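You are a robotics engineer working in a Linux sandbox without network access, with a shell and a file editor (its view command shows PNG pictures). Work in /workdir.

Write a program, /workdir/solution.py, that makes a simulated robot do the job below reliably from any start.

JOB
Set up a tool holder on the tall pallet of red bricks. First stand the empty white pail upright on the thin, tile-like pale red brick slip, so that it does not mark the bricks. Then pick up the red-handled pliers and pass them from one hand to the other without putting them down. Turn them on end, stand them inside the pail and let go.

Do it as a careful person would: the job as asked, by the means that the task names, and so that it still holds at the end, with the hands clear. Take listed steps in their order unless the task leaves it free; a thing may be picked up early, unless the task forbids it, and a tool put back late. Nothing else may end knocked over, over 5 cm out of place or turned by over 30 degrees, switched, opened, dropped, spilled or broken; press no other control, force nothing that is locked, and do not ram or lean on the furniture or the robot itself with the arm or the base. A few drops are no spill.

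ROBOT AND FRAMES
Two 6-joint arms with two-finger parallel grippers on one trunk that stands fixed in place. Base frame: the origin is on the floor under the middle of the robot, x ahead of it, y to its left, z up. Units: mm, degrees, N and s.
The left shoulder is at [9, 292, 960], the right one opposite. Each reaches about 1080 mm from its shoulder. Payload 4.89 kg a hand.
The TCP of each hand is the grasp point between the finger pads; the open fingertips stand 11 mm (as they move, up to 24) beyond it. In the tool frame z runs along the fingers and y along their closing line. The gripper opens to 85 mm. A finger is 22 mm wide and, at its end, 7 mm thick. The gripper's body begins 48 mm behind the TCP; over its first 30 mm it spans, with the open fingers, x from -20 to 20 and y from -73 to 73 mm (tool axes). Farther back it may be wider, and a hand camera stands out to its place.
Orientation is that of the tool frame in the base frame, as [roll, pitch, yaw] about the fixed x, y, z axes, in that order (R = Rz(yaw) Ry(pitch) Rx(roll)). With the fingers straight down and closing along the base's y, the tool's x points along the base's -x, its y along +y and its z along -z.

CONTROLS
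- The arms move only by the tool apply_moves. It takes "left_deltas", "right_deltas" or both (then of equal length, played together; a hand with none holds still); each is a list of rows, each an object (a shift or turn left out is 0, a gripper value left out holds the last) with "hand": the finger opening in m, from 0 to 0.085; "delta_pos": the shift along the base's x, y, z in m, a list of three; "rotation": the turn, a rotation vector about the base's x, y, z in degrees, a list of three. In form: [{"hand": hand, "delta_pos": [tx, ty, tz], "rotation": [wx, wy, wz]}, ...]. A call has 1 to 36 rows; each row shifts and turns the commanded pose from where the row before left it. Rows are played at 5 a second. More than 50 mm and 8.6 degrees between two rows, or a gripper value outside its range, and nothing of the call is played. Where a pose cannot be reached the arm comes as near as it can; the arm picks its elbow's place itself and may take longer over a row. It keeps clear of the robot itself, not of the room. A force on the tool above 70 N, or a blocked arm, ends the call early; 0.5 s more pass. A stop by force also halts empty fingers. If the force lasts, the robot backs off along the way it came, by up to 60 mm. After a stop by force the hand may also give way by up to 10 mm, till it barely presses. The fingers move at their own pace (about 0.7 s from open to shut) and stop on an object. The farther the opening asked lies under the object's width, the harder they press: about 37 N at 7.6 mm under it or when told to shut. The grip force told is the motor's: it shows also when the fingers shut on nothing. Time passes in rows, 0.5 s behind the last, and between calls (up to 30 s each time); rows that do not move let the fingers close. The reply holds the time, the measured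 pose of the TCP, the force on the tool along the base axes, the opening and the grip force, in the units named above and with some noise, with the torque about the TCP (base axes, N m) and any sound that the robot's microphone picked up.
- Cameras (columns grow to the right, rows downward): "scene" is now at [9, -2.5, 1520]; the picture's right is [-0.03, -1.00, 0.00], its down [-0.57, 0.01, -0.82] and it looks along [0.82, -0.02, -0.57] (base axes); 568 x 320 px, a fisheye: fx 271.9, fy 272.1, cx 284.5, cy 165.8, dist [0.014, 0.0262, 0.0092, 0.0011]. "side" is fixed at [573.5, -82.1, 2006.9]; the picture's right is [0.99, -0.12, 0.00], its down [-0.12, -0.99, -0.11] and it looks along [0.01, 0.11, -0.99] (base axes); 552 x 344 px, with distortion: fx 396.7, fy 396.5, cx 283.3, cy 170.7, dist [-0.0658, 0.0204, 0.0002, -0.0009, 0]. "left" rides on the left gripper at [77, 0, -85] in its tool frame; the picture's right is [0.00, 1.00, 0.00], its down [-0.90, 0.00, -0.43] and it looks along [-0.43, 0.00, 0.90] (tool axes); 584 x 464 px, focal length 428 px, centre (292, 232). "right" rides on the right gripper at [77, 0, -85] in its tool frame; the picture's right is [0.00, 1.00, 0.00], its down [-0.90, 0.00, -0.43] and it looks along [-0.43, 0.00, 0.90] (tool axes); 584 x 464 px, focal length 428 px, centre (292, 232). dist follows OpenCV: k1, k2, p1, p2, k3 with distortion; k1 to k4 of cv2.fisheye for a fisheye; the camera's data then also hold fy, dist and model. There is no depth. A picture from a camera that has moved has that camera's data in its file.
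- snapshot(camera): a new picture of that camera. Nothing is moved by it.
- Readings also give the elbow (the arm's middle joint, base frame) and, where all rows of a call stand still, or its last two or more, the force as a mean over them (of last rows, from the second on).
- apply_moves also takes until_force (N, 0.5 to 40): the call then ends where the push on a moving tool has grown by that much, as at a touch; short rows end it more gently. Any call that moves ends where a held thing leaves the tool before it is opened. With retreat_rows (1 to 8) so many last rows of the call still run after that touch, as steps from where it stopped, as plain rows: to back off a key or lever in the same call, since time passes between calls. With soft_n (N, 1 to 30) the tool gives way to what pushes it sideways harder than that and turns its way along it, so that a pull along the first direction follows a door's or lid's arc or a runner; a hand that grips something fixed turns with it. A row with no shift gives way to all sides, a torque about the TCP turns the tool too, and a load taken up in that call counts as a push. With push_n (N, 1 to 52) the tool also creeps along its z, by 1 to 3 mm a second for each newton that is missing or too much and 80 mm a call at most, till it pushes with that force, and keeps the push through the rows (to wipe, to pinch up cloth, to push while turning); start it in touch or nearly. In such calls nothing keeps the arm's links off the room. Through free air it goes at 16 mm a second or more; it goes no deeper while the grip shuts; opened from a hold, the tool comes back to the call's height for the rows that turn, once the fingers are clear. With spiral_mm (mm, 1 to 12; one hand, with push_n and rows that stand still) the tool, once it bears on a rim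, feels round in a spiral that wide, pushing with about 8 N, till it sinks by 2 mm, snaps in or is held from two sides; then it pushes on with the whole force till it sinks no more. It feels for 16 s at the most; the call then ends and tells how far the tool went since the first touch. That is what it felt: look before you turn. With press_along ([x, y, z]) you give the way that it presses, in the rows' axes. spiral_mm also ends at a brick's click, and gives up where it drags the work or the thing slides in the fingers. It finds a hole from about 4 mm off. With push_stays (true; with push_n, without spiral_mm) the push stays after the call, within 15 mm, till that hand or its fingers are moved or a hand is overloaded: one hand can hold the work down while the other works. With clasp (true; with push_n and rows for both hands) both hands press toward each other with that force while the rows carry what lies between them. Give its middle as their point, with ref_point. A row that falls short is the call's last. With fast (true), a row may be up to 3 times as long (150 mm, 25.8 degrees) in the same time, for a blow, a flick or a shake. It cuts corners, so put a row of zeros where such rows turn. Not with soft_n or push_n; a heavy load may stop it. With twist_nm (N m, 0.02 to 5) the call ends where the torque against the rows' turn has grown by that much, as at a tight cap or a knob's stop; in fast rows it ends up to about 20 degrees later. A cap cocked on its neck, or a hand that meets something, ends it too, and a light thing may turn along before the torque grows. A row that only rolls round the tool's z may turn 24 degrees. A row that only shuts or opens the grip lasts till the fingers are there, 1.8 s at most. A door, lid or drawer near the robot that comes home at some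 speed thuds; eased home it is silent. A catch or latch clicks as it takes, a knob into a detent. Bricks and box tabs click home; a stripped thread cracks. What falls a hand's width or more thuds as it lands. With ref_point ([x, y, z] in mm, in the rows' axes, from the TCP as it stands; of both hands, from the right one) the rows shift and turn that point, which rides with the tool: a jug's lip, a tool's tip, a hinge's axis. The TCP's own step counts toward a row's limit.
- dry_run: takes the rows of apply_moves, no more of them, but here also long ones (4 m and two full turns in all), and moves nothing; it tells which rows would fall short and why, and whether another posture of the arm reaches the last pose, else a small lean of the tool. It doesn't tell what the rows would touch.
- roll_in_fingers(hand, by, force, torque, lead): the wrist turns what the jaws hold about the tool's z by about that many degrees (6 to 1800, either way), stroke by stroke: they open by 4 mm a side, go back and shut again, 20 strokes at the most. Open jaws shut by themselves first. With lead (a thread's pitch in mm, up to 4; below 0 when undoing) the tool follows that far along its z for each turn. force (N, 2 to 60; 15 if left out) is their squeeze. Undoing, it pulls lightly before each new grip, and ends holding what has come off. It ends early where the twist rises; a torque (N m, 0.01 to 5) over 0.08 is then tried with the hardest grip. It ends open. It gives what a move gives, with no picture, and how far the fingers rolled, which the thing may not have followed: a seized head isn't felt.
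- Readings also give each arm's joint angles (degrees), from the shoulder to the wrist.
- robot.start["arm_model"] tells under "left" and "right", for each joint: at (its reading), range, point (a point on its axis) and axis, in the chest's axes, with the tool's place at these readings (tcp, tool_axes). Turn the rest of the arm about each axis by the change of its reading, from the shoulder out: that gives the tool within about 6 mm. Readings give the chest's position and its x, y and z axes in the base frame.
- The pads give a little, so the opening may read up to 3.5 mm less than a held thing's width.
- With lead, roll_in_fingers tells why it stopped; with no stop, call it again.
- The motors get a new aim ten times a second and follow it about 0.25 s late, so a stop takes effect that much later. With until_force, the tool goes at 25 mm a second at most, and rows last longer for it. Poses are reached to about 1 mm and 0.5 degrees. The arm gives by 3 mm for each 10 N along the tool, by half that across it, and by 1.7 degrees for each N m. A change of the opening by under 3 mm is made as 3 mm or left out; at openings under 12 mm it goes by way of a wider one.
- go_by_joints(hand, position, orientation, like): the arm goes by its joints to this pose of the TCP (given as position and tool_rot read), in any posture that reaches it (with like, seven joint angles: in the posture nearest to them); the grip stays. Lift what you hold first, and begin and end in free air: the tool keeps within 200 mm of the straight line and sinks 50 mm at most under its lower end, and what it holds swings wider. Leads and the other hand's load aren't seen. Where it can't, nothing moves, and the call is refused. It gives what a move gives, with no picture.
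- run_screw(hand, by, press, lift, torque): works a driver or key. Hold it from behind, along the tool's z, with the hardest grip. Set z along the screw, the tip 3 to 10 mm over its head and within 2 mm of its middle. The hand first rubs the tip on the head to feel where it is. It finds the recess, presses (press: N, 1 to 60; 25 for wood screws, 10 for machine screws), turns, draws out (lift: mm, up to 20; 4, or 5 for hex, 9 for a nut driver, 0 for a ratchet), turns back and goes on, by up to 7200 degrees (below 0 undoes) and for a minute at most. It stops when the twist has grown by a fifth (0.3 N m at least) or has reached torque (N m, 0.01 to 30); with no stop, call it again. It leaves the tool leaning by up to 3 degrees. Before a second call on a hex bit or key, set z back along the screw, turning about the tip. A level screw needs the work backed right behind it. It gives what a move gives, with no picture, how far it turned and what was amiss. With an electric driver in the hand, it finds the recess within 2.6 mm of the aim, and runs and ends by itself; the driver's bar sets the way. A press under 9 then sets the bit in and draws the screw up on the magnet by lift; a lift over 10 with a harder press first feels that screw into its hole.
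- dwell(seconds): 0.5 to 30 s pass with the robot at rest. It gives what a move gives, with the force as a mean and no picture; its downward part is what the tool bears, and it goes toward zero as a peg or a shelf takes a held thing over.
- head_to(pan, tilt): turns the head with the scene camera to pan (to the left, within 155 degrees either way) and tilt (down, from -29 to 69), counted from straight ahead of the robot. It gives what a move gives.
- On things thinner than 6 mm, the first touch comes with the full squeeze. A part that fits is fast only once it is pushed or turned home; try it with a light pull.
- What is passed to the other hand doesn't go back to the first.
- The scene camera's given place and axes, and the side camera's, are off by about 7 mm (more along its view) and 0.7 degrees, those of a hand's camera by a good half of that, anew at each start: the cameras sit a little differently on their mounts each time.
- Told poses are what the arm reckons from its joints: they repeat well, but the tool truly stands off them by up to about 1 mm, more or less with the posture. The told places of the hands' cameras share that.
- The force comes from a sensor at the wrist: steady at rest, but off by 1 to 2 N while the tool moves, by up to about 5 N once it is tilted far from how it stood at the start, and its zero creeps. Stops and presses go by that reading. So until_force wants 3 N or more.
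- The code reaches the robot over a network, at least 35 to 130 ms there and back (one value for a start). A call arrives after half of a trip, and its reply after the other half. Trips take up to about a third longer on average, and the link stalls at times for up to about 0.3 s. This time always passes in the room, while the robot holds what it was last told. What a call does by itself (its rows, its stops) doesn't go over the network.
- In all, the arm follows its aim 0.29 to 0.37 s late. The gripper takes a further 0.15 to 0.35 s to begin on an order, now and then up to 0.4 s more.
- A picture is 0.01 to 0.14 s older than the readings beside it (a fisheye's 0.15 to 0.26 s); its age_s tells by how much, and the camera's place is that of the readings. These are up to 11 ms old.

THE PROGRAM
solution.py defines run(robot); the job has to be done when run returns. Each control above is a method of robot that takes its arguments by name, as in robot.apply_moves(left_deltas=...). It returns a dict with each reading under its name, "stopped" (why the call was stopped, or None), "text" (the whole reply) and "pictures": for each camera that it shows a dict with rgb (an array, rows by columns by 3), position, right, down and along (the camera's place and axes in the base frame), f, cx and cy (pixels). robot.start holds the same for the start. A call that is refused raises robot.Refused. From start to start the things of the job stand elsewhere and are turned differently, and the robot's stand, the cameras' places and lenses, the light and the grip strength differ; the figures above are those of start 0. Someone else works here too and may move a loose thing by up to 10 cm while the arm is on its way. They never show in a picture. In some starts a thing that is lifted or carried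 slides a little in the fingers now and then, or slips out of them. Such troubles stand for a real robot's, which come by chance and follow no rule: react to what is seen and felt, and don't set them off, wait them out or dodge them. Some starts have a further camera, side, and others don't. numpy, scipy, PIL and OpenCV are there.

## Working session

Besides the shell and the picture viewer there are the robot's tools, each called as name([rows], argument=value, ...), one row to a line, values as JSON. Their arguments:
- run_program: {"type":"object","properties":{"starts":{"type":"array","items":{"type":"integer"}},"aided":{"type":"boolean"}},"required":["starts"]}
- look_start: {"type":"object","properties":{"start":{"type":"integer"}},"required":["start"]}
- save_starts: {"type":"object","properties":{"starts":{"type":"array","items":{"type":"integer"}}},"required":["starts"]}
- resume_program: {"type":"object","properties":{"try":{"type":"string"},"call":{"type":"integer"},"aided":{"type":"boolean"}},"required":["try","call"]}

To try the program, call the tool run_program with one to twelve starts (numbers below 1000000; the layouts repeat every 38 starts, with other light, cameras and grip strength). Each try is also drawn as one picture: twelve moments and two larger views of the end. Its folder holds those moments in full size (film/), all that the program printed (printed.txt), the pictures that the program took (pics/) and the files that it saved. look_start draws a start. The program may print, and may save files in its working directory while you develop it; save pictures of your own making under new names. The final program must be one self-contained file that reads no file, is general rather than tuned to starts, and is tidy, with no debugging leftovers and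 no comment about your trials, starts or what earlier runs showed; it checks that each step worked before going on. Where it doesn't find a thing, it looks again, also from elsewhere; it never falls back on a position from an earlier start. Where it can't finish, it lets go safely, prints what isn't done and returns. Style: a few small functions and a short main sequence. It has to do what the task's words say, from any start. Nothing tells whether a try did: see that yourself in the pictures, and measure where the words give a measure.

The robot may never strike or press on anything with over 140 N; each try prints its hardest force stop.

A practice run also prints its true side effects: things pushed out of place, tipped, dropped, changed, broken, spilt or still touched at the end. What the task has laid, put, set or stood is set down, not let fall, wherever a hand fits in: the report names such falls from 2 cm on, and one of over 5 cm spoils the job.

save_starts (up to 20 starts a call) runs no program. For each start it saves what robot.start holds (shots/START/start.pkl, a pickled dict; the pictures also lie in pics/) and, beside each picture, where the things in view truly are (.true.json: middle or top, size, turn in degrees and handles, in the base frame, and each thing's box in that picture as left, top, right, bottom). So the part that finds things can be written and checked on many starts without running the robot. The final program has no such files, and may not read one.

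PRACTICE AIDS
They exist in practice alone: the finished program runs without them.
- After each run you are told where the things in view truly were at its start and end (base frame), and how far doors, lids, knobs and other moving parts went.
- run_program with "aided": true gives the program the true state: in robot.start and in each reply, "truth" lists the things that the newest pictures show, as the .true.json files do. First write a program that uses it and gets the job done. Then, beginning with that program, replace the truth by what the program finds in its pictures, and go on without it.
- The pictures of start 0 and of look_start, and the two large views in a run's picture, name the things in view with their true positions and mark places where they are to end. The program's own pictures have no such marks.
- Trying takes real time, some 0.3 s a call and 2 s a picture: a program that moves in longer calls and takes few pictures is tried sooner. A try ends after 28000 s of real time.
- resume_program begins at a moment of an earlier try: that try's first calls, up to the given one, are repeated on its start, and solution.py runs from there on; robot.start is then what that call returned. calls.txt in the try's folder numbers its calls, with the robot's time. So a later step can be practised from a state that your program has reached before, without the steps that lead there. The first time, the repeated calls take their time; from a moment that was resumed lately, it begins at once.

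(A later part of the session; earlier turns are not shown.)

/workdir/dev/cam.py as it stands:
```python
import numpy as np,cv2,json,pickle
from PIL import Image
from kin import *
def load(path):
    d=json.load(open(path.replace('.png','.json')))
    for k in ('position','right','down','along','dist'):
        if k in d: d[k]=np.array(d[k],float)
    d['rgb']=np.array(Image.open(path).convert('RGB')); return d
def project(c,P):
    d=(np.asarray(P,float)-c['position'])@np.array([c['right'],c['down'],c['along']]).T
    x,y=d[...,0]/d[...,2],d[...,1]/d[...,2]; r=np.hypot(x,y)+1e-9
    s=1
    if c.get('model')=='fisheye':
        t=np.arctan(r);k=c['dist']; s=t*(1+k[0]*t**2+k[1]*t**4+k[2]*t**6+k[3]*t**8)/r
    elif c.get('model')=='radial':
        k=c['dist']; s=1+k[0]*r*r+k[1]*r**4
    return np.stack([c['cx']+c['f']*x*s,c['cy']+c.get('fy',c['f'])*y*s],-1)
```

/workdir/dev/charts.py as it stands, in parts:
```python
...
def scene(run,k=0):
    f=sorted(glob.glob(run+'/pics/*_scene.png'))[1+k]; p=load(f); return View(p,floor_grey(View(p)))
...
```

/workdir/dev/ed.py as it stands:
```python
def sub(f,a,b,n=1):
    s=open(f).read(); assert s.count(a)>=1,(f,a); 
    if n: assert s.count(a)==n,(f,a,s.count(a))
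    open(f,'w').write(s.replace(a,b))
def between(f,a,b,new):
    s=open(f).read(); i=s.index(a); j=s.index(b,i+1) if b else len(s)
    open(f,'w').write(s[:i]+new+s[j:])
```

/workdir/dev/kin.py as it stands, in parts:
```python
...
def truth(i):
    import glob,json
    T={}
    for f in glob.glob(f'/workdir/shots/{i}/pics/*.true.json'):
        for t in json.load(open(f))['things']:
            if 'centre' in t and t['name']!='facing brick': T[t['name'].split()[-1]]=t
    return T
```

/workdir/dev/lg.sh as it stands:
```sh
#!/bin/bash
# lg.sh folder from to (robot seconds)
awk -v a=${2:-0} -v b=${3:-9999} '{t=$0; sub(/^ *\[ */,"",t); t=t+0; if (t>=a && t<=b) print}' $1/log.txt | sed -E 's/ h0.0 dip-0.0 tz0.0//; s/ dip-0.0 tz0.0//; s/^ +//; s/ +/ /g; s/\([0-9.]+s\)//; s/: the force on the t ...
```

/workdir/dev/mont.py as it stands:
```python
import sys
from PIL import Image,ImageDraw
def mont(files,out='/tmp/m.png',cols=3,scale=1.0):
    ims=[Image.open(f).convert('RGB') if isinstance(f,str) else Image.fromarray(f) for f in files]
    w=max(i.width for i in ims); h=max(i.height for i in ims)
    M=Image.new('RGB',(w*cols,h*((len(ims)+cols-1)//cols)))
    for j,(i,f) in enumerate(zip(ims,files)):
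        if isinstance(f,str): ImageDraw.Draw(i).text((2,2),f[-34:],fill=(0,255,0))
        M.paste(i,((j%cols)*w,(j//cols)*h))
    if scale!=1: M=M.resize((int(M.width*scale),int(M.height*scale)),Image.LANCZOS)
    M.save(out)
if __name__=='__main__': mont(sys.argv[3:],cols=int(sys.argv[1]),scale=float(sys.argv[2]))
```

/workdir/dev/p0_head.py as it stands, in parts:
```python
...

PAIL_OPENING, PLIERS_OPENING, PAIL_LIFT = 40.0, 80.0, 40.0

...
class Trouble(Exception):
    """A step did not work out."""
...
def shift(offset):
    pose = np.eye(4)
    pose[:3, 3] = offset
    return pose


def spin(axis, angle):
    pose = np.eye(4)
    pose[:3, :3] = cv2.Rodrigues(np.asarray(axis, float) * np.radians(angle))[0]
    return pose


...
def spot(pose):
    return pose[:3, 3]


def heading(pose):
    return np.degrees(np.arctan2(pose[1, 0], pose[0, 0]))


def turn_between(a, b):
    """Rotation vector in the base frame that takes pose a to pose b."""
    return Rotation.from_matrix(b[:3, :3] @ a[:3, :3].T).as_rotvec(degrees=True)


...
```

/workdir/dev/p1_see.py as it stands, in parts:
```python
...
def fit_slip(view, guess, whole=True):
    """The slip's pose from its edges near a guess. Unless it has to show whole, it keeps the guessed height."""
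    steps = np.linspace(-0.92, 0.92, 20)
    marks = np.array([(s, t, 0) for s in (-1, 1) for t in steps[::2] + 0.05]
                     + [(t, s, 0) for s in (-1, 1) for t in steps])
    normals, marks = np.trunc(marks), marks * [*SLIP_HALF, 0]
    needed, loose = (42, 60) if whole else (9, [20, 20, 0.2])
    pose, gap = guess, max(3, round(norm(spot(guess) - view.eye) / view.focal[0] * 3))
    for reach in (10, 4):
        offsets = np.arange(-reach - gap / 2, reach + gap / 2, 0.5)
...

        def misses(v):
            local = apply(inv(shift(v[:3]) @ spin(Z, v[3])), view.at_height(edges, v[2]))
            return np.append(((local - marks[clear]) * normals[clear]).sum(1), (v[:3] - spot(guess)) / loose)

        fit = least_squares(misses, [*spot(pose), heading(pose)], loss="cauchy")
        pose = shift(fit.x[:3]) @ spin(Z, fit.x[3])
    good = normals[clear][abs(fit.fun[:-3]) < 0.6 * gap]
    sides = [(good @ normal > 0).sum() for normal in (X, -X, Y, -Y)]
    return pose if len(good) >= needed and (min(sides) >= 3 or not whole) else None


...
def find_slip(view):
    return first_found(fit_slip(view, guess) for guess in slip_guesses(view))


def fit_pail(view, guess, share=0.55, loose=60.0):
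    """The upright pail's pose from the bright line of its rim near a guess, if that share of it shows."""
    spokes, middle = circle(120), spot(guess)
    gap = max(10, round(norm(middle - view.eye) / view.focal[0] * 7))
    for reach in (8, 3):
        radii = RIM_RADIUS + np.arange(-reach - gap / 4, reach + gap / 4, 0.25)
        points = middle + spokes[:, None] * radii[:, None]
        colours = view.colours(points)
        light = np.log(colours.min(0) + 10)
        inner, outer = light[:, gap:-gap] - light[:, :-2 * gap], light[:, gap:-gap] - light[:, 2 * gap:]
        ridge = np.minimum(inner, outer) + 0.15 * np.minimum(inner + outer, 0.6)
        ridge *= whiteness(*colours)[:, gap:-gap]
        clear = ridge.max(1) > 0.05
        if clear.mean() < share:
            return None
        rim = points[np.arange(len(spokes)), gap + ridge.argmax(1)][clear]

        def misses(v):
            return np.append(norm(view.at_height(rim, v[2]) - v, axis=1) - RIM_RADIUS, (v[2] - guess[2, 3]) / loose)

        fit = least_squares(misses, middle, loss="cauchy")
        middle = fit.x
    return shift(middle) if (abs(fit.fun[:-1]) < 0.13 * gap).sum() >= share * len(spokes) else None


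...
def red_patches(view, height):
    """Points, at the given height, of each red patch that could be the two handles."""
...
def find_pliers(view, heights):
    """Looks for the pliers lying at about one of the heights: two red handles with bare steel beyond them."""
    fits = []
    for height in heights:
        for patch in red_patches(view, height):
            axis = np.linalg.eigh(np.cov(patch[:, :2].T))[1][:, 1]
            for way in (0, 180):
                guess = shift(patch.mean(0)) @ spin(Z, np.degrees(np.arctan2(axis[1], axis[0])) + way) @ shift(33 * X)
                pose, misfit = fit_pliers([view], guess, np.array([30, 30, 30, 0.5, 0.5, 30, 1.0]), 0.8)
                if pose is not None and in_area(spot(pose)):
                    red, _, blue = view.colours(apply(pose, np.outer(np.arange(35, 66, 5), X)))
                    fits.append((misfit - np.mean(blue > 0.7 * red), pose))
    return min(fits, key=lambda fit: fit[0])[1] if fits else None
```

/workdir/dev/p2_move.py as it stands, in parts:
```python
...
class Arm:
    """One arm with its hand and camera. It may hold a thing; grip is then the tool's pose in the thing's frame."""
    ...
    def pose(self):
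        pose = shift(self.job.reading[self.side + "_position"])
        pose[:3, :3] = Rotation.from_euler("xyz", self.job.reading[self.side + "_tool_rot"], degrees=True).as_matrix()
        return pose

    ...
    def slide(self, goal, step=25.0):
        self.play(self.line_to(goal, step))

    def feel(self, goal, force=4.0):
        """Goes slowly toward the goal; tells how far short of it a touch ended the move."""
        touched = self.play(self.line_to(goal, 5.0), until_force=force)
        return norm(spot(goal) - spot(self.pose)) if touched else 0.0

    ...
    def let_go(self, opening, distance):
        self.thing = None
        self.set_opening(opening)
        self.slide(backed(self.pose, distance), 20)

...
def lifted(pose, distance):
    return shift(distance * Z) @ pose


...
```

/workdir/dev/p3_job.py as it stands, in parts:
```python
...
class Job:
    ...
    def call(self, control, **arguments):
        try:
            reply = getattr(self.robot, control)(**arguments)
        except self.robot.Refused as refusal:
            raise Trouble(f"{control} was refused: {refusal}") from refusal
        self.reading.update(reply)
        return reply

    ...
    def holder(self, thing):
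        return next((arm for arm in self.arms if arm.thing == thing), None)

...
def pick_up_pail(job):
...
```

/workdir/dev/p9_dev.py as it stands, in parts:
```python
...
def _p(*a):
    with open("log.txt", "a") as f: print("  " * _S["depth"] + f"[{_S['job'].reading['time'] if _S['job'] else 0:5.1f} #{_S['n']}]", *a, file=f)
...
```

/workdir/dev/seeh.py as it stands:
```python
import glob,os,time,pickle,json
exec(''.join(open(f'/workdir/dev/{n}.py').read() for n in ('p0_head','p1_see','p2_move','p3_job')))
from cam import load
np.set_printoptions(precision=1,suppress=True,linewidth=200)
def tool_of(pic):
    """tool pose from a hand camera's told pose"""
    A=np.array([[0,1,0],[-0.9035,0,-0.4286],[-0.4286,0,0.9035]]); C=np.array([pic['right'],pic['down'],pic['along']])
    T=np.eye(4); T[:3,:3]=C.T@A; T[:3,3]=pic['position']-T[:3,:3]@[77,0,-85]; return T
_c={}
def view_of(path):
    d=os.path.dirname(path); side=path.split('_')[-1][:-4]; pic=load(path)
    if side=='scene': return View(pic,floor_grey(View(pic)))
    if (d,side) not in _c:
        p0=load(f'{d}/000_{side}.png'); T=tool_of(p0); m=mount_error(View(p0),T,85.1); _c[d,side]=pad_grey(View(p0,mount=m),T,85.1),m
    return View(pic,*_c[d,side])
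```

```bash
cd /workdir/dev && python3 - <<'EOF'
from seeh import *
P='/workdir/runs/009_start4516/pics/'
for n in ('009','012','019'):
    t=time.time(); p=find_slip(view_of(P+n+'_right.png')); print(None if p is None else spot(p),time.time()-t)
from kin import truth
print([list(map(round,truth(i)['slip']['centre'][:2])) for i in range(38)],file=open('slips.txt','w'))
bad=0
for d in sorted(glob.glob('/workdir/runs/00[89]*')):
    f=[f for f in sorted(glob.glob(d+'/pics/*scene.png'))][2]; v=view_of(f); T=truth(int(d[-4:])%38); p=find_slip(v)
    print(d[-4:],None if p is None else (spot(p)-T['slip']['centre']).round(),end='; ')
EOF
cat > p8_fault.py <<EOF


# ================= development: faults of my own making, to test the recovery =================
_SLIPS = np.array($(cat slips.txt))
EOF
cat >> p8_fault.py <<'EOF'
_F = dict(fault=None)
def _stack():
    import inspect as i
    return [f.function for f in i.stack(0)]
_play = Arm.play
def _faulty_play(self, poses, **o):
    f = _F["fault"]
    if f and f[0] == "drop" and self.thing and all(n in _stack() for n in f[1]):
        _F["fault"] = None
        _play(self, poses[:max(1, round(len(poses) * f[2]))])
        _p("FAULT", f, spot(self.pose))
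        self.job.call("apply_moves", **{self.side + "_deltas": [{"hand": min(self.opening + 10, 85) / 1000}, {}, {}, {"hand": 0.0}]})
        raise Trouble("the held thing left the tool (test)")
    return _play(self, poses, **o)
Arm.play = _faulty_play
def _after(name, kind, act):
    g = globals()[name]
    def h(job, *a):
        r = g(job, *a); f = _F["fault"]
        if f and f[0] == kind:
            _F["fault"] = None; _p("FAULT", f); act(job, np.array(f[1], float))
        return r
    globals()[name] = h
_after("pick_up_pail", "slip", lambda job, d: setattr(job, "slip", shift(d) @ job.slip))
_after("locate_pliers", "pliers", lambda job, d: setattr(job, "pliers", shift(d) @ job.pliers))
_after("survey", "pail0", lambda job, d: setattr(job, "pail", shift(d) @ job.pail))
def _move_pail(job, d):
    pail = job.pail; pick_up_pail(job); arm = job.holder("pail")
    arm.slide(shift(job.slip[:3, :3] @ d) @ arm.pose); arm.feel(lifted(arm.pose, -80)); arm.let_go(PAIL_OPENING, 120); job.pail = pail
_after("set_down_pail", "pail", _move_pail)
_run2 = run
def run(robot):
    c = next(t["centre"] for t in robot.start["truth"] if t["name"] == "brick slip")
    layout = int(norm(_SLIPS - c[:2], axis=1).argmin())
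    _F["fault"] = _FAULTS.get(layout); print("fault", _F["fault"])
    _run2(robot)
EOF
cat > faults.py <<'EOF'
_FAULTS = {0: ("drop", ["pick_up_pail"], 0.25), 1: ("drop", ["pick_up_pail"], 1.0), 3: ("drop", ["set_down_pail"], 0.5), 4: ("drop", ["set_down_pail"], 1.0),
           5: ("slip", [20, 22, 0]), 6: ("slip", [80, 50, 0]), 7: ("pliers", [-50, -70, 0]), 8: ("drop", ["pass_pliers"], 1.0),
           9: ("drop", ["stand_pliers"], 0.01), 11: ("drop", ["stand_pliers"], 0.5), 12: ("drop", ["stand_pliers"], 1.0), 13: ("pail", [20, -22, 0])}
EOF
cat > build.sh <<'EOF'
#!/bin/bash
cd /workdir/dev
P="p0_head.py p1_see.py p2_move.py p3_job.py"
case "$1" in final) ;; fault) P="$P p9_dev.py p8_fault.py faults.py";; *) P="$P p9_dev.py";; esac
cat $P > ../solution.py
python3 -m py_compile ../solution.py && wc -l ../solution.py
EOF
./build.sh fault
```

```text
[ 624.5  -80.4 1071.7] 0.35817432403564453
[ 624.6  -80.2 1071.7] 0.04302835464477539
[ 624.5  -80.5 1071.6] 0.041620731353759766
2014 [-14.  -5.  10.]; 2053 [14. -3.  8.]; 3016 [-11.   7.  16.]; 3055 [-4.  5. 14.]; 3094 [-14.   1.  11.]; 3133 [-1. 11. -3.]; 3172 [-11.   2.  26.]; 3211 [-17.  -9.  29.]; 3250 [-8. 12. 14.]; 3289 [-9. 12. 21.]; 3328 [-11.  11.  20.]; 3367 [-7.  8. 15.]; 4204 [-5.  9. 20.]; 4243 [-1. -1. 20.]; 4282 [-6.  2. 12.]; 4321 [-10.  -1.  22.]; 4360 [-25.   1.  18.]; 4399 [ 6. -2.  6.]; 4438 [ 0. -3.  8.]; 4477 [-24.   2.  21.]; 4516 [-4. 10.  1.]; 4555 [-17.  -7.  -2.]; 4594 [ 5. 10. 18.]; 4633 [  3. -13.  10.]; 1240 ../solution.py
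```

run_program(starts=[0,1,3,4,5,6,7,8,9,11,12,13], aided=true)

```text
start 0: the program ran to its end; ended at 136 s after 73 calls; force stops 0; side effects: none; picture: runs/010_start0/film.png
truly, at the start (base frame, mm): gravel pail middle [436.0, 104.0, 1005.0], turned 176.0 degrees; brick slip middle [655.0, -113.0, 1066.0], turned 153.0 degrees; pliers middle [871.0, 6.0, 1065.0], turned 91.0 degrees; gravel pail top [436.0, 104.0, 949.0], turned 176.0 degrees; facing brick middle [653.0, -283.0, 1085.0], turned -177.0 degrees; facing brick middle [649.0, -156.0, 1001.0], turned -179.0 degrees; facing brick middle [648.0, 42.0, 1000.0], turned -179.0 degrees; facing brick middle [652.0, -222.0, 1001.0], turned -179.0 degrees; facing brick middle [651.0, -90.0, 1001.0], turned -179.0 degrees
truly, at the end (base frame, mm): gravel pail middle [655.0, -110.0, 1135.0], turned 180.0 degrees; brick slip middle [655.0, -113.0, 1066.0], turned 153.0 degrees; pliers middle [610.0, -97.0, 1163.0], turned -11.0 degrees; gravel pail top [655.0, -110.0, 1079.0], turned 180.0 degrees; facing brick middle [653.0, -283.0, 1085.0], turned -177.0 degrees; facing brick middle [652.0, -354.0, 1000.0], turned -179.0 degrees; facing brick middle [656.0, -420.0, 1001.0], turned -179.0 degrees; facing brick middle [654.0, -486.0, 1001.0], turned -179.0 degrees; facing brick middle [650.0, -288.0, 1001.0], turned -179.0 degrees
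fault ('drop', ['pick_up_pail'], 0.25)
Trouble: the held thing left the tool (test).
The pliers stand in the pail on the slip.

start 1: the program ran to its end; ended at 722 s after 374 calls; force stops 0; side effects: gravel pail tipped; gravel pail was dropped, not set down; picture: runs/010_start1/film.png
truly, at the start (base frame, mm): gravel pail middle [634.0, 154.0, 1005.0], turned 4.0 degrees; brick slip middle [635.0, -117.0, 1066.0], turned 155.0 degrees; pliers middle [846.0, 11.0, 1065.0], turned 93.0 degrees; gravel pail top [634.0, 154.0, 949.0], turned 4.0 degrees; facing brick middle [639.0, -287.0, 1085.0], turned -175.0 degrees; facing brick middle [630.0, -160.0, 1001.0], turned -177.0 degrees; facing brick middle [629.0, -94.0, 1001.0], turned -177.0 degrees; facing brick middle [635.0, -226.0, 1001.0], turned -177.0 degrees; facing brick middle [622.0, -28.0, 1000.0], turned -177.0 degrees; facing brick middle [636.0, -292.0, 1001.0], turned -177.0 degrees; facing brick middle [622.0, 38.0, 1000.0], turned -177.0 degrees; facing brick middle [640.0, -357.0, 1000.0], turned -177.0 degrees
truly, at the end (base frame, mm): gravel pail middle [687.0, 836.0, 63.0], turned -16.0 degrees; brick slip middle [635.0, -117.0, 1066.0], turned 155.0 degrees; pliers middle [846.0, 11.0, 1065.0], turned 93.0 degrees; gravel pail top [719.0, 881.0, 58.0], turned -16.0 degrees; facing brick middle [639.0, -287.0, 1085.0], turned -175.0 degrees; facing brick middle [640.0, -357.0, 1000.0], turned -177.0 degrees; facing brick middle [647.0, -424.0, 1001.0], turned -177.0 degrees; facing brick middle [636.0, -292.0, 1001.0], turned -177.0 degrees; facing brick middle [647.0, -489.0, 1001.0], turned -177.0 degrees
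fault ('drop', ['pick_up_pail'], 1.0)
Trouble: the held thing left the tool (test).
Trouble: the pail cannot be found.
Trouble: the pail cannot be found.
Trouble: the pail cannot be found.
Trouble: the pail cannot be found.
Trouble: the pail cannot be found.
Trouble: the pail cannot be found.
Trouble: the pail cannot be found.
Trouble: the pail cannot be found.
Not done: standing the pail on the slip; passing the pliers; standing the pliers in the pail.

start 3: the program ran to its end; ended at 170 s after 67 calls; force stops 0; side effects: none; picture: runs/010_start3/film.png
truly, at the start (base frame, mm): gravel pail middle [465.0, 74.0, 1005.0], turned 157.0 degrees; brick slip middle [693.0, -131.0, 1066.0], turned 157.0 degrees; pliers middle [898.0, 5.0, 1065.0], turned 95.0 degrees; gravel pail top [465.0, 74.0, 949.0], turned 157.0 degrees; facing brick middle [676.0, -43.0, 1000.0], turned -174.0 degrees; facing brick middle [686.0, -109.0, 1001.0], turned -175.0 degrees; facing brick middle [689.0, -175.0, 1001.0], turned -175.0 degrees; facing brick middle [704.0, -301.0, 1085.0], turned -173.0 degrees; facing brick middle [674.0, 23.0, 1000.0], turned -174.0 degrees; facing brick middle [697.0, -240.0, 1001.0], turned -175.0 degrees
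truly, at the end (base frame, mm): gravel pail middle [459.0, 74.0, 1005.0], turned -39.0 degrees; brick slip middle [693.0, -131.0, 1066.0], turned 157.0 degrees; pliers middle [898.0, 5.0, 1065.0], turned 95.0 degrees; gravel pail top [459.0, 74.0, 949.0], turned -39.0 degrees; facing brick middle [704.0, -301.0, 1085.0], turned -173.0 degrees
fault ('drop', ['set_down_pail'], 0.5)
Trouble: the held thing left the tool (test).
Trouble: the right hand has no room at its goal.
Trouble: the right hand has no room at its goal.
Trouble: the right hand has no room at its goal.
Trouble: the right hand has no room at its goal.
Trouble: the right hand has no room at its goal.
Trouble: the right hand has no room at its goal.
Trouble: the right hand has no room at its goal.
Trouble: the right hand has no room at its goal.
Not done: standing the pail on the slip; passing the pliers; standing the pliers in the pail.

start 4: the program ran to its end; ended at 140 s after 75 calls; force stops 0; side effects: none; picture: runs/010_start4/film.png
truly, at the start (base frame, mm): gravel pail middle [421.0, 116.0, 1005.0], turned 174.0 degrees; brick slip middle [625.0, -181.0, 1066.0], turned 150.0 degrees; pliers middle [847.0, -73.0, 1065.0], turned 88.0 degrees; gravel pail top [421.0, 116.0, 949.0], turned 174.0 degrees; facing brick middle [614.0, -351.0, 1085.0], turned 180.0 degrees; facing brick middle [616.0, -224.0, 1001.0], turned 178.0 degrees; facing brick middle [622.0, -158.0, 1001.0], turned 178.0 degrees; facing brick middle [626.0, -26.0, 1000.0], turned 178.0 degrees
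truly, at the end (base frame, mm): gravel pail middle [620.0, -176.0, 1135.0], turned 180.0 degrees; brick slip middle [625.0, -181.0, 1066.0], turned 150.0 degrees; pliers middle [575.0, -164.0, 1163.0], turned -11.0 degrees; gravel pail top [620.0, -176.0, 1079.0], turned 180.0 degrees; facing brick middle [614.0, -351.0, 1085.0], turned 180.0 degrees; facing brick middle [609.0, -421.0, 1000.0], turned 178.0 degrees; facing brick middle [611.0, -356.0, 1001.0], turned 178.0 degrees; facing brick middle [610.0, -488.0, 1001.0], turned 178.0 degrees; facing brick middle [616.0, -290.0, 1001.0], turned 178.0 degrees; facing brick middle [604.0, -553.0, 1001.0], turned 178.0 degrees; facing brick middle [616.0, -224.0, 1001.0], turned 178.0 degrees
fault ('drop', ['set_down_pail'], 1.0)
Trouble: the held thing left the tool (test).
The pliers stand in the pail on the slip.

start 5: the program ran to its end; ended at 122 s after 68 calls; force stops 0; side effects: none; picture: runs/010_start5/film.png
truly, at the start (base frame, mm): gravel pail middle [519.0, 141.0, 1005.0], turned -91.0 degrees; brick slip middle [664.0, -160.0, 1066.0], turned 146.0 degrees; pliers middle [892.0, -68.0, 1065.0], turned 84.0 degrees; gravel pail top [519.0, 141.0, 949.0], turned -91.0 degrees; facing brick middle [641.0, -329.0, 1085.0], turned 176.0 degrees; facing brick middle [652.0, -202.0, 1001.0], turned 174.0 degrees
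truly, at the end (base frame, mm): gravel pail middle [683.0, -136.0, 1135.0], turned -135.0 degrees; brick slip middle [664.0, -160.0, 1066.0], turned 146.0 degrees; pliers middle [640.0, -120.0, 1163.0], turned -20.0 degrees; gravel pail top [683.0, -136.0, 1079.0], turned -135.0 degrees; facing brick middle [641.0, -329.0, 1085.0], turned 176.0 degrees; facing brick middle [631.0, -399.0, 1000.0], turned 174.0 degrees; facing brick middle [628.0, -465.0, 1001.0], turned 174.0 degrees; facing brick middle [637.0, -334.0, 1001.0], turned 174.0 degrees; facing brick middle [617.0, -530.0, 1001.0], turned 174.0 degrees; facing brick middle [647.0, -268.0, 1001.0], turned 174.0 degrees; facing brick middle [613.0, -597.0, 1001.0], turned 174.0 degrees
fault ('slip', [20, 22, 0])
The pliers stand in the pail on the slip.

start 6: the program ran to its end; ended at 145 s after 77 calls; force stops 0; side effects: none; picture: runs/010_start6/film.png
truly, at the start (base frame, mm): gravel pail middle [436.0, 121.0, 1005.0], turned 165.0 degrees; brick slip middle [638.0, -151.0, 1066.0], turned 152.0 degrees; pliers middle [856.0, -36.0, 1065.0], turned 90.0 degrees; gravel pail top [436.0, 121.0, 949.0], turned 165.0 degrees; facing brick middle [633.0, -321.0, 1085.0], turned -178.0 degrees; facing brick middle [634.0, -128.0, 1001.0], turned 180.0 degrees; facing brick middle [630.0, -194.0, 1001.0], turned 180.0 degrees; facing brick middle [630.0, -62.0, 1000.0], turned -180.0 degrees; facing brick middle [634.0, 5.0, 1000.0], turned -180.0 degrees; facing brick middle [632.0, -260.0, 1001.0], turned 180.0 degrees; facing brick middle [630.0, -326.0, 1001.0], turned 180.0 degrees
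truly, at the end (base frame, mm): gravel pail middle [641.0, -151.0, 1135.0], turned -175.0 degrees; brick slip middle [638.0, -151.0, 1066.0], turned 152.0 degrees; pliers middle [598.0, -139.0, 1163.0], turned -9.0 degrees; gravel pail top [641.0, -151.0, 1079.0], turned -175.0 degrees; facing brick middle [633.0, -321.0, 1085.0], turned -178.0 degrees; facing brick middle [630.0, -391.0, 1000.0], turned 180.0 degrees; facing brick middle [633.0, -458.0, 1001.0], turned 180.0 degrees; facing brick middle [630.0, -326.0, 1001.0], turned 180.0 degrees; facing brick middle [629.0, -523.0, 1001.0], turned 180.0 degrees; facing brick middle [632.0, -260.0, 1001.0], turned 180.0 degrees
fault ('slip', [80, 50, 0])
Trouble: the slip is no longer where it was.
The pliers stand in the pail on the slip.

start 7: the program ran to its end; ended at 171 s after 92 calls; force stops 0; side effects: none; picture: runs/010_start7/film.png
truly, at the start (base frame, mm): gravel pail middle [476.0, 182.0, 1005.0], turned -86.0 degrees; brick slip middle [678.0, -111.0, 1066.0], turned 150.0 degrees; pliers middle [899.0, 0.0, 1065.0], turned 89.0 degrees; gravel pail top [476.0, 182.0, 949.0], turned -86.0 degrees; facing brick middle [669.0, -280.0, 1085.0], turned -180.0 degrees; facing brick middle [670.0, -153.0, 1001.0], turned 179.0 degrees; facing brick middle [670.0, -219.0, 1001.0], turned 179.0 degrees; facing brick middle [675.0, -87.0, 1001.0], turned 178.0 degrees; facing brick middle [666.0, -286.0, 1001.0], turned 178.0 degrees; facing brick middle [673.0, -21.0, 1000.0], turned 179.0 degrees
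truly, at the end (base frame, mm): gravel pail middle [674.0, -108.0, 1135.0], turned -130.0 degrees; brick slip middle [678.0, -111.0, 1066.0], turned 150.0 degrees; pliers middle [630.0, -95.0, 1163.0], turned -14.0 degrees; gravel pail top [674.0, -108.0, 1079.0], turned -130.0 degrees; facing brick middle [669.0, -280.0, 1085.0], turned -180.0 degrees; facing brick middle [666.0, -417.0, 1001.0], turned 178.0 degrees; facing brick middle [665.0, -351.0, 1000.0], turned 178.0 degrees; facing brick middle [661.0, -483.0, 1001.0], turned 178.0 degrees
fault ('pliers', [-50, -70, 0])
Trouble: the fingers met something at the pail.
Trouble: the pliers are no longer where they were.
The pliers stand in the pail on the slip.

start 8: the program ran to its end; ended at 201 s after 103 calls; force stops 0; side effects: none; picture: runs/010_start8/film.png
truly, at the start (base frame, mm): gravel pail middle [660.0, 105.0, 1005.0], turned 158.0 degrees; brick slip middle [671.0, -201.0, 1066.0], turned 148.0 degrees; pliers middle [895.0, -100.0, 1065.0], turned 86.0 degrees; gravel pail top [660.0, 105.0, 949.0], turned 158.0 degrees; facing brick middle [676.0, -46.0, 1000.0], turned 176.0 degrees; facing brick middle [654.0, -371.0, 1085.0], turned 178.0 degrees
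truly, at the end (base frame, mm): gravel pail middle [670.0, -201.0, 1135.0], turned 111.0 degrees; brick slip middle [671.0, -201.0, 1066.0], turned 148.0 degrees; pliers middle [632.0, -180.0, 1162.0], turned -41.0 degrees; gravel pail top [670.0, -201.0, 1079.0], turned 111.0 degrees; facing brick middle [654.0, -371.0, 1085.0], turned 178.0 degrees; facing brick middle [647.0, -441.0, 1000.0], turned 176.0 degrees; facing brick middle [651.0, -376.0, 1001.0], turned 176.0 degrees; facing brick middle [646.0, -507.0, 1001.0], turned 176.0 degrees; facing brick middle [658.0, -310.0, 1001.0], turned 176.0 degrees
fault ('drop', ['pass_pliers'], 1.0)
Trouble: stopped in row 3 (left hand): the held thing left the tool.
Trouble: the held thing left the tool (test).
The pliers stand in the pail on the slip.

start 9: the program ran to its end; ended at 187 s after 97 calls; force stops 0; side effects: none; picture: runs/010_start9/film.png
truly, at the start (base frame, mm): gravel pail middle [461.0, 129.0, 1005.0], turned -80.0 degrees; brick slip middle [651.0, -161.0, 1066.0], turned 148.0 degrees; pliers middle [876.0, -60.0, 1065.0], turned 86.0 degrees; gravel pail top [461.0, 129.0, 949.0], turned -80.0 degrees; facing brick middle [635.0, -330.0, 1085.0], turned 178.0 degrees; facing brick middle [641.0, -203.0, 1001.0], turned 176.0 degrees; facing brick middle [649.0, -137.0, 1001.0], turned 176.0 degrees; facing brick middle [639.0, -269.0, 1001.0], turned 176.0 degrees; facing brick middle [649.0, -71.0, 1000.0], turned 176.0 degrees; facing brick middle [631.0, -335.0, 1001.0], turned 176.0 degrees; facing brick middle [658.0, -5.0, 1000.0], turned 176.0 degrees
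truly, at the end (base frame, mm): gravel pail middle [651.0, -163.0, 1135.0], turned -127.0 degrees; brick slip middle [651.0, -161.0, 1066.0], turned 148.0 degrees; pliers middle [612.0, -141.0, 1163.0], turned -16.0 degrees; gravel pail top [651.0, -163.0, 1079.0], turned -127.0 degrees; facing brick middle [635.0, -330.0, 1085.0], turned 178.0 degrees; facing brick middle [628.0, -400.0, 1000.0], turned 176.0 degrees; facing brick middle [626.0, -467.0, 1001.0], turned 176.0 degrees; facing brick middle [631.0, -335.0, 1001.0], turned 176.0 degrees; facing brick middle [618.0, -532.0, 1001.0], turned 176.0 degrees; facing brick middle [639.0, -269.0, 1001.0], turned 176.0 degrees
fault ('drop', ['stand_pliers'], 0.01)
Trouble: the held thing left the tool (test).
The pliers stand in the pail on the slip.

start 11: the program ran to its end; ended at 1039 s after 561 calls; force stops 0; side effects: hire pliers was dropped, not set down; picture: runs/010_start11/film.png
truly, at the start (base frame, mm): gravel pail middle [493.0, 131.0, 1005.0], turned 37.0 degrees; brick slip middle [677.0, -138.0, 1066.0], turned 153.0 degrees; pliers middle [892.0, -18.0, 1065.0], turned 91.0 degrees; gravel pail top [493.0, 131.0, 949.0], turned 37.0 degrees; facing brick middle [675.0, -308.0, 1085.0], turned -177.0 degrees; facing brick middle [672.0, -115.0, 1001.0], turned -179.0 degrees; facing brick middle [670.0, -181.0, 1001.0], turned -179.0 degrees; facing brick middle [667.0, -49.0, 1000.0], turned -179.0 degrees; facing brick middle [673.0, -247.0, 1001.0], turned -179.0 degrees; facing brick middle [670.0, 18.0, 1000.0], turned -179.0 degrees; facing brick middle [672.0, -313.0, 1001.0], turned -179.0 degrees
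truly, at the end (base frame, mm): gravel pail middle [675.0, -134.0, 1135.0], turned -6.0 degrees; brick slip middle [677.0, -138.0, 1066.0], turned 153.0 degrees; pliers middle [789.0, -22.0, 1064.0], turned 179.0 degrees; gravel pail top [675.0, -134.0, 1079.0], turned -6.0 degrees; facing brick middle [675.0, -308.0, 1085.0], turned -177.0 degrees; facing brick middle [673.0, -378.0, 1000.0], turned -179.0 degrees; facing brick middle [678.0, -445.0, 1001.0], turned -179.0 degrees; facing brick middle [672.0, -313.0, 1001.0], turned -179.0 degrees
fault ('drop', ['stand_pliers'], 0.5)
Trouble: the held thing left the tool (test).
Trouble: the pliers cannot be found.
Trouble: the pliers cannot be found.
Trouble: the pliers cannot be found.
Trouble: the pliers cannot be found.
Trouble: the pliers cannot be found.
Trouble: the pliers cannot be found.
Trouble: the pliers cannot be found.
Trouble: the pliers cannot be found.
Not done: standing the pliers in the pail.

start 12: the program ran to its end; ended at 139 s after 75 calls; force stops 0; side effects: none; picture: runs/010_start12/film.png
truly, at the start (base frame, mm): gravel pail middle [433.0, 124.0, 1005.0], turned -91.0 degrees; brick slip middle [650.0, -112.0, 1066.0], turned 151.0 degrees; pliers middle [869.0, 1.0, 1065.0], turned 89.0 degrees; gravel pail top [433.0, 124.0, 949.0], turned -91.0 degrees; facing brick middle [648.0, 44.0, 1000.0], turned 179.0 degrees; facing brick middle [642.0, -282.0, 1085.0], turned -179.0 degrees; facing brick middle [643.0, -23.0, 1000.0], turned 179.0 degrees; facing brick middle [641.0, -155.0, 1001.0], turned 179.0 degrees; facing brick middle [646.0, -88.0, 1001.0], turned 179.0 degrees; facing brick middle [642.0, -220.0, 1001.0], turned 179.0 degrees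; facing brick middle [639.0, -287.0, 1001.0], turned 179.0 degrees
truly, at the end (base frame, mm): gravel pail middle [653.0, -106.0, 1135.0], turned -135.0 degrees; brick slip middle [650.0, -112.0, 1066.0], turned 151.0 degrees; pliers middle [671.0, -88.0, 1153.0], turned -165.0 degrees; gravel pail top [653.0, -106.0, 1079.0], turned -135.0 degrees; facing brick middle [642.0, -282.0, 1085.0], turned -179.0 degrees; facing brick middle [640.0, -419.0, 1001.0], turned 179.0 degrees; facing brick middle [638.0, -352.0, 1000.0], turned 179.0 degrees; facing brick middle [636.0, -484.0, 1001.0], turned 179.0 degrees; facing brick middle [639.0, -287.0, 1001.0], turned 179.0 degrees; facing brick middle [637.0, -551.0, 1001.0], turned 179.0 degrees
fault ('drop', ['stand_pliers'], 1.0)
Trouble: the pail is no longer where it was.
Trouble: the held thing left the tool (test).
The pliers stand in the pail on the slip.

start 13: the program ran to its end; ended at 177 s after 103 calls; force stops 0; side effects: none; picture: runs/010_start13/film.png
truly, at the start (base frame, mm): gravel pail middle [532.0, 154.0, 1005.0], turned -4.0 degrees; brick slip middle [670.0, -153.0, 1066.0], turned 146.0 degrees; pliers middle [898.0, -61.0, 1065.0], turned 84.0 degrees; gravel pail top [532.0, 154.0, 949.0], turned -4.0 degrees; facing brick middle [647.0, -322.0, 1085.0], turned 176.0 degrees; facing brick middle [658.0, -195.0, 1001.0], turned 174.0 degrees; facing brick middle [653.0, -261.0, 1001.0], turned 174.0 degrees; facing brick middle [668.0, -129.0, 1001.0], turned 174.0 degrees; facing brick middle [682.0, 2.0, 1000.0], turned 174.0 degrees; facing brick middle [671.0, -64.0, 1000.0], turned 174.0 degrees; facing brick middle [643.0, -327.0, 1001.0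], turned 174.0 degrees
truly, at the end (base frame, mm): gravel pail middle [669.0, -156.0, 1135.0], turned -39.0 degrees; brick slip middle [670.0, -153.0, 1066.0], turned 146.0 degrees; pliers middle [639.0, -190.0, 1162.0], turned 38.0 degrees; gravel pail top [669.0, -156.0, 1079.0], turned -39.0 degrees; facing brick middle [647.0, -322.0, 1085.0], turned 176.0 degrees; facing brick middle [637.0, -391.0, 1000.0], turned 174.0 degrees; facing brick middle [633.0, -458.0, 1001.0], turned 174.0 degrees; facing brick middle [623.0, -523.0, 1001.0], turned 174.0 degrees; facing brick middle [643.0, -327.0, 1001.0], turned 174.0 degrees; facing brick middle [618.0, -589.0, 1001.0], turned 174.0 degrees; facing brick middle [653.0, -261.0, 1001.0], turned 174.0 degrees
fault ('pail', [20, -22, 0])
Trouble: the pail is no longer where it was.
The pliers stand in the pail on the slip.
```

```bash
cd /workdir && echo 5; dev/lg.sh runs/010_start5 36 52 150; echo 3; dev/lg.sh runs/010_start3 36 72 150; echo 7;  dev/lg.sh runs/010_start7 24 46 150; echo 12; dev/lg.sh runs/010_start12 0 200 150 | grep -B1 -m1 TROUBLE; echo 11; dev/lg.sh runs/010_start11 100 135 150; ls runs/010_start5/pics/*.png runs/010_start11/pics/*.png | head -60 | xargs -n1 basename | tr '\n' ' '
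```

```text
5
[ 38.6 #22] fit_slip [ 680.6 -136.5 1071.8] h145.5 | err [16.6 23.5 -3.2] ty 146.0 tilt 0 
[ 41.2 #23] right 10 p [620.2, -121.6, 1165.7] w 4.4 F [0.3, 0.7, 0.7] stopped in row 10 (right hand) TOUCH
[ 42.7 #24] right 1 0.04 p [620.2, -121.6, 1165.8] w 40.0 F [0.3, 0.4, 0.3] 
[ 44.4 #25] > inspect
[ 46.2 #26] right 1 0.085 p [610.3, -119.8, 1255.1] w 85.1 F [0.0, 0.6, -0.5] 
[ 47.6 #28] find_pail [ 682.8 -136.1 1194.1] | err [-0.2 -0.1 -0.9] ty -135.0 tilt 0 
[ 47.6 #28] fit_slip [ 684. -130.9 1071.8] h146.2 | err [20. 29.1 -3.2] ty 146.0 tilt 0 
[ 47.6 #28] > pick_up_pliers
[ 47.6 #28] > locate_pliers
3
[ 37.9 #20] > set_down_pail
[ 39.6 #21] FAULT ('drop', ['set_down_pail'], 0.5) [ 526.4 -21.8 1207.5]
[ 42.0 #22] right 4 0.0156 p [526.3, -21.6, 1207.6] w 5.6 F [0.3, 0.4, 1.1] 
[ 42.0 #22] !! TROUBLE in set_down_pail the held thing left the tool (test)
[ 42.0 #22] > clear_hands
[ 43.5 #23] > look_again
[ 48.1 #24] > locate_slip
[ 53.5 #26] find_slip [ 693.5 -131.7 1073.3] h157.5 | err [ 0.5 -0.7 -1.7] ty 157.0 tilt 0 
[ 53.5 #26] > set_down_pail
[ 53.5 #26] !! TROUBLE in set_down_pail the right hand has no room at its goal
[ 53.5 #26] > clear_hands
[ 61.8 #29] > look_again
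[ 61.8 #29] > locate_slip
[ 67.2 #31] find_slip [ 693.4 -132. 1073.5] h157.6 | err [ 0.4 -1. -1.5] ty 157.0 tilt 0 
[ 67.2 #31] > set_down_pail
[ 67.2 #31] !! TROUBLE in set_down_pail the right hand has no room at its goal
[ 67.2 #31] > clear_hands
7
[ 28.6 #16] find_pail [ 475.5 181.3 1065.9] | err [-0.5 -0.7 0.9] ty -86.0 tilt 0 
[ 31.3 #18] right 12 p [415.1, 146.1, 1084.9] w 40.8 F [-0.7, 1.0, 1.0] stopped in row 4 (right hand) TOUCH
[ 31.3 #18] !! TROUBLE in pick_up_pail the fingers met something at the pail
[ 31.3 #18] > clear_hands
[ 39.0 #21] > look_again
[ 39.0 #21] > inspect
[ 40.9 #23] find_pail [ 491.9 140.5 1065.6] | err [-1.1 -0.5 0.6] ty -86.0 tilt 0 
[ 40.9 #23] fit_slip [ 675.3 -109.9 1073.9] h150.2 | err [-2.7 1.1 -1.1] ty 150.0 tilt 0 
[ 40.9 #23] > pick_up_pail
[ 40.9 #23] plan_pail right [-56.5 -32.6 -28. ] z[0.09, 0.05, -0.99] x[0.5, -0.87, 0.0] 
[ 43.9 #25] right 1 0.04 p [379.7, -399.6, 1330.3] w 40.3 F [-0.3, 0.3, 0.4] 
12
[ 28.4 #16] find_pail [ 461. 112.4 1066.4] | err [ 0. -0.6 1.4] ty -91.0 tilt 0 
[ 28.4 #16] !! TROUBLE in pick_up_pail the pail is no longer where it was
11
[102.6 #57] right 4 0.0653 p [698.2, -89.2, 1304.7] w 0.0 F [0.2, -0.1, -1.3] 
[102.6 #57] !! TROUBLE in stand_pliers the held thing left the tool (test)
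[102.6 #57] > clear_hands
[108.3 #60] > look_again
[108.3 #60] > inspect
[110.0 #61] right 1 0.085 p [380.0, -400.4, 1329.7] w 85.1 F [0.7, 0.9, 0.1] 
[112.3 #63] find_pail [ 674.5 -132.6 1194.9] | err [-0.5 1.4 -0.1] ty -6.0 tilt 0 
[112.3 #63] fit_slip [ 676.4 -135.5 1071.7] h152.9 | err [-0.6 2.5 -3.3] ty 153.0 tilt 0 
[112.3 #63] pliers_in_pail False 
[112.3 #63] > pick_up_pliers
[112.3 #63] > locate_pliers
[119.6 #66] find_pliers None 
[131.4 #70] find_pliers None 
[134.6 #72] find_pliers None 
000_left.png 000_right.png 000_scene.png 000_side.png 006_scene.png 007_scene.png 009_right.png 012_scene.png 014_left.png 020_right.png 028_right.png 035_right.png 038_scene.png 040_left.png 045_left.png 052_left.png 054_left.png 058_left.png 059_right.png 064_right.png 069_right.png 079_right.png 083_left.png 086_scene.png 088_left.png 091_left.png 093_left.png 095_left.png 100_scene.png 102_left.png 105_left.png 107_left.png 109_left.png 114_scene.png 116_left.png 118_left.png 121_left.png 123_left.png 125_left.png 127_left.png 130_left.png 132_left.png 134_left.png 137_left.png 140_right.png 142_right.png 145_right.png 150_right.png 154_left.png 159_scene.png 161_left.png 163_left.png 166_left.png 168_left.png 172_scene.png 174_left.png 176_left.png 178_left.png 181_left.png 185_scene.png 
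```

```bash
cd /workdir && A=runs/010_start5/pics; B=runs/010_start11/pics; python3 dev/mont.py 3 0.75 $A/028_right.png $A/035_right.png $B/088_left.png $B/091_left.png runs/010_start3/film/$(ls runs/010_start3/film | sed -n 4p) runs/010_start3/film/$(ls runs/010_start3/film | sed -n 6p); ls runs/010_start3/film
```

```text
00_0s.png
01_8s.png
02_15s.png
03_29s.png
04_48s.png
05_62s.png
06_81s.png
07_95s.png
08_117s.png
09_131s.png
10_162s.png
11_170s.png
```

View /tmp/m.png

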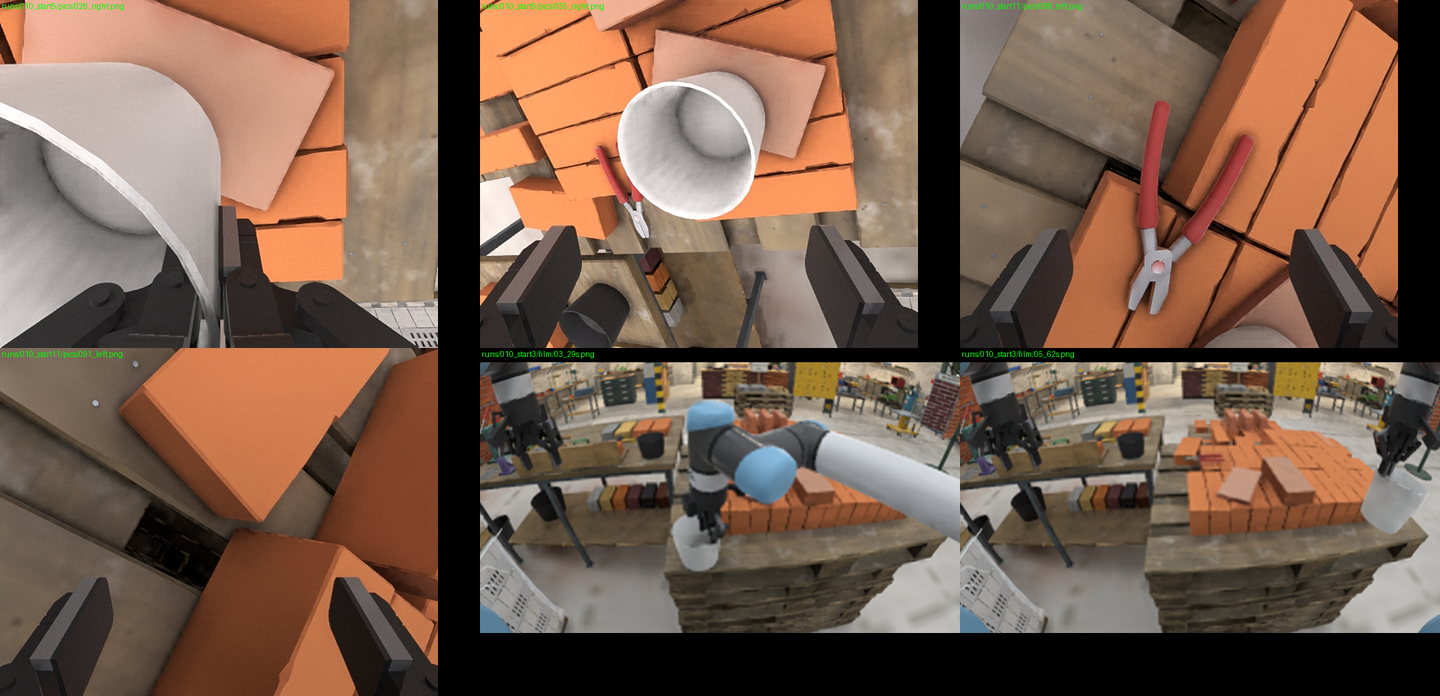

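```bash
cd /workdir/dev && python3 - <<'EOF'
from ed import *
sub('p0_head.py','40.0, 80.0, 40.0','40.0, 82.0, 45.0')
# slip: a corner has to show
sub('p1_see.py','''    sides = [(good @ normal > 0).sum() for normal in (X, -X, Y, -Y)]
    return pose if len(good) >= needed and (min(sides) >= 3 or not whole) else None
''','''    sides = np.array([[(way * good @ normal > 0).sum() >= 3 for way in (1, -1)] for normal in (X, Y)])
    return pose if len(good) >= needed and (sides.all() if whole else sides.any(1).all()) else None
''')
sub('p1_see.py','''    """The slip's pose from its edges near a guess. Unless it has to show whole, it keeps the guessed height."""''',
'''    """The slip's pose from its edges near a guess: from all four, or from one corner at the guessed height."""''')
sub('p1_see.py','''def fit_pail(view''','''def find_covered_slip(view, last):
    """The slip where the pail hides part of it, within a hand's width of its last pose."""
    offsets = sorted(product(range(-105, 106, 15), range(-105, 106, 15), [0]), key=norm)
    fits = (fit_slip(view, last @ shift(offset), whole=False) for offset in offsets)
    return next((fit for fit in fits if fit is not None and norm(turn_between(fit, last)) < 12), None)


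def fit_pail(view''')
sub('p1_see.py','''            axis = np.linalg.eigh(np.cov(patch[:, :2].T))[1][:, 1]
            for way in (0, 180):
                guess = shift(patch.mean(0)) @ spin(Z, np.degrees(np.arctan2(axis[1], axis[0])) + way) @ shift(33 * X)
''','''            (width, length), axes = np.linalg.eigh(np.cov(patch[:, :2].T))
            for way in range(90, 450, 180 if length > 1.5 * width else 90):
                guess = shift(patch.mean(0)) @ spin(Z, heading(axes) + way) @ shift(33 * X)
''')
EOF
cat > t_cov.py <<'EOF'
from seeh import *
from kin import truth
v=view_of('/workdir/runs/010_start11/pics/088_left.png')
for p in red_patches(v,1063): print(len(p),np.linalg.eigh(np.cov(p[:,:2].T))[0])
t=time.time(); p=find_pliers(v,(1063,951)); print(None if p is None else (spot(p),heading(p)),time.time()-t)
v=view_of('/workdir/runs/010_start5/pics/040_left.png')
for p in red_patches(v,1063): print(len(p),np.linalg.eigh(np.cov(p[:,:2].T))[0])
rng=np.random.default_rng(0)
for d in sorted(glob.glob('/workdir/runs/00[89]*')):
    T=truth(int(d[-4:])%38); S=shift(np.add(T['slip']['centre'],[0,0,7]))@spin(Z,T['slip']['yaw'])
    fs=[f for f in sorted(glob.glob(d+'/pics/*t.png')) if '/000_' not in f]
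    k=next(i for i,f in enumerate(fs) if abs(norm((spot(tool_of(load(f)))-spot(S))[:2])-65)<9 and abs(tool_of(load(f))[2,3]-1205)<8)
    o=d[-4:]
    for f in (fs[k],fs[k+1],fs[-1]):
        v=view_of(f); o+=' |'
        for r in (0,30,30,60,100):
            a=rng.uniform(0,6.28); t=time.time(); p=find_covered_slip(v,shift([r*np.cos(a),r*np.sin(a),0])@S@spin(Z,rng.normal()*3*(r>0)))
            o+='   X' if p is None else f'{norm((spot(p)-spot(S))[:2]):4.0f}'
        o+=f' ({time.time()-t:.1f}s)'
    print(o)
EOF
OMP_NUM_THREADS=1 python3 t_cov.py
```

```text
768 [825.3 992.5]
None 2.3442976474761963Traceback (most recent call last):
  File "/workdir/dev/t_cov.py", line 6, in <module>
    v=view_of('/workdir/runs/010_start5/pics/040_left.png')
  File "/workdir/dev/seeh.py", line 11, in view_of
    d=os.path.dirname(path); side=path.split('_')[-1][:-4]; pic=load(path)
                                                                ~~~~^^^^^^
  File "/workdir/dev/cam.py", line 5, in load
    d=json.load(open(path.replace('.png','.json')))
                ~~~~^^^^^^^^^^^^^^^^^^^^^^^^^^^^^^
FileNotFoundError: [Errno 2] No such file or directory: '/workdir/runs/010_start5/pics/040_left.json'
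```

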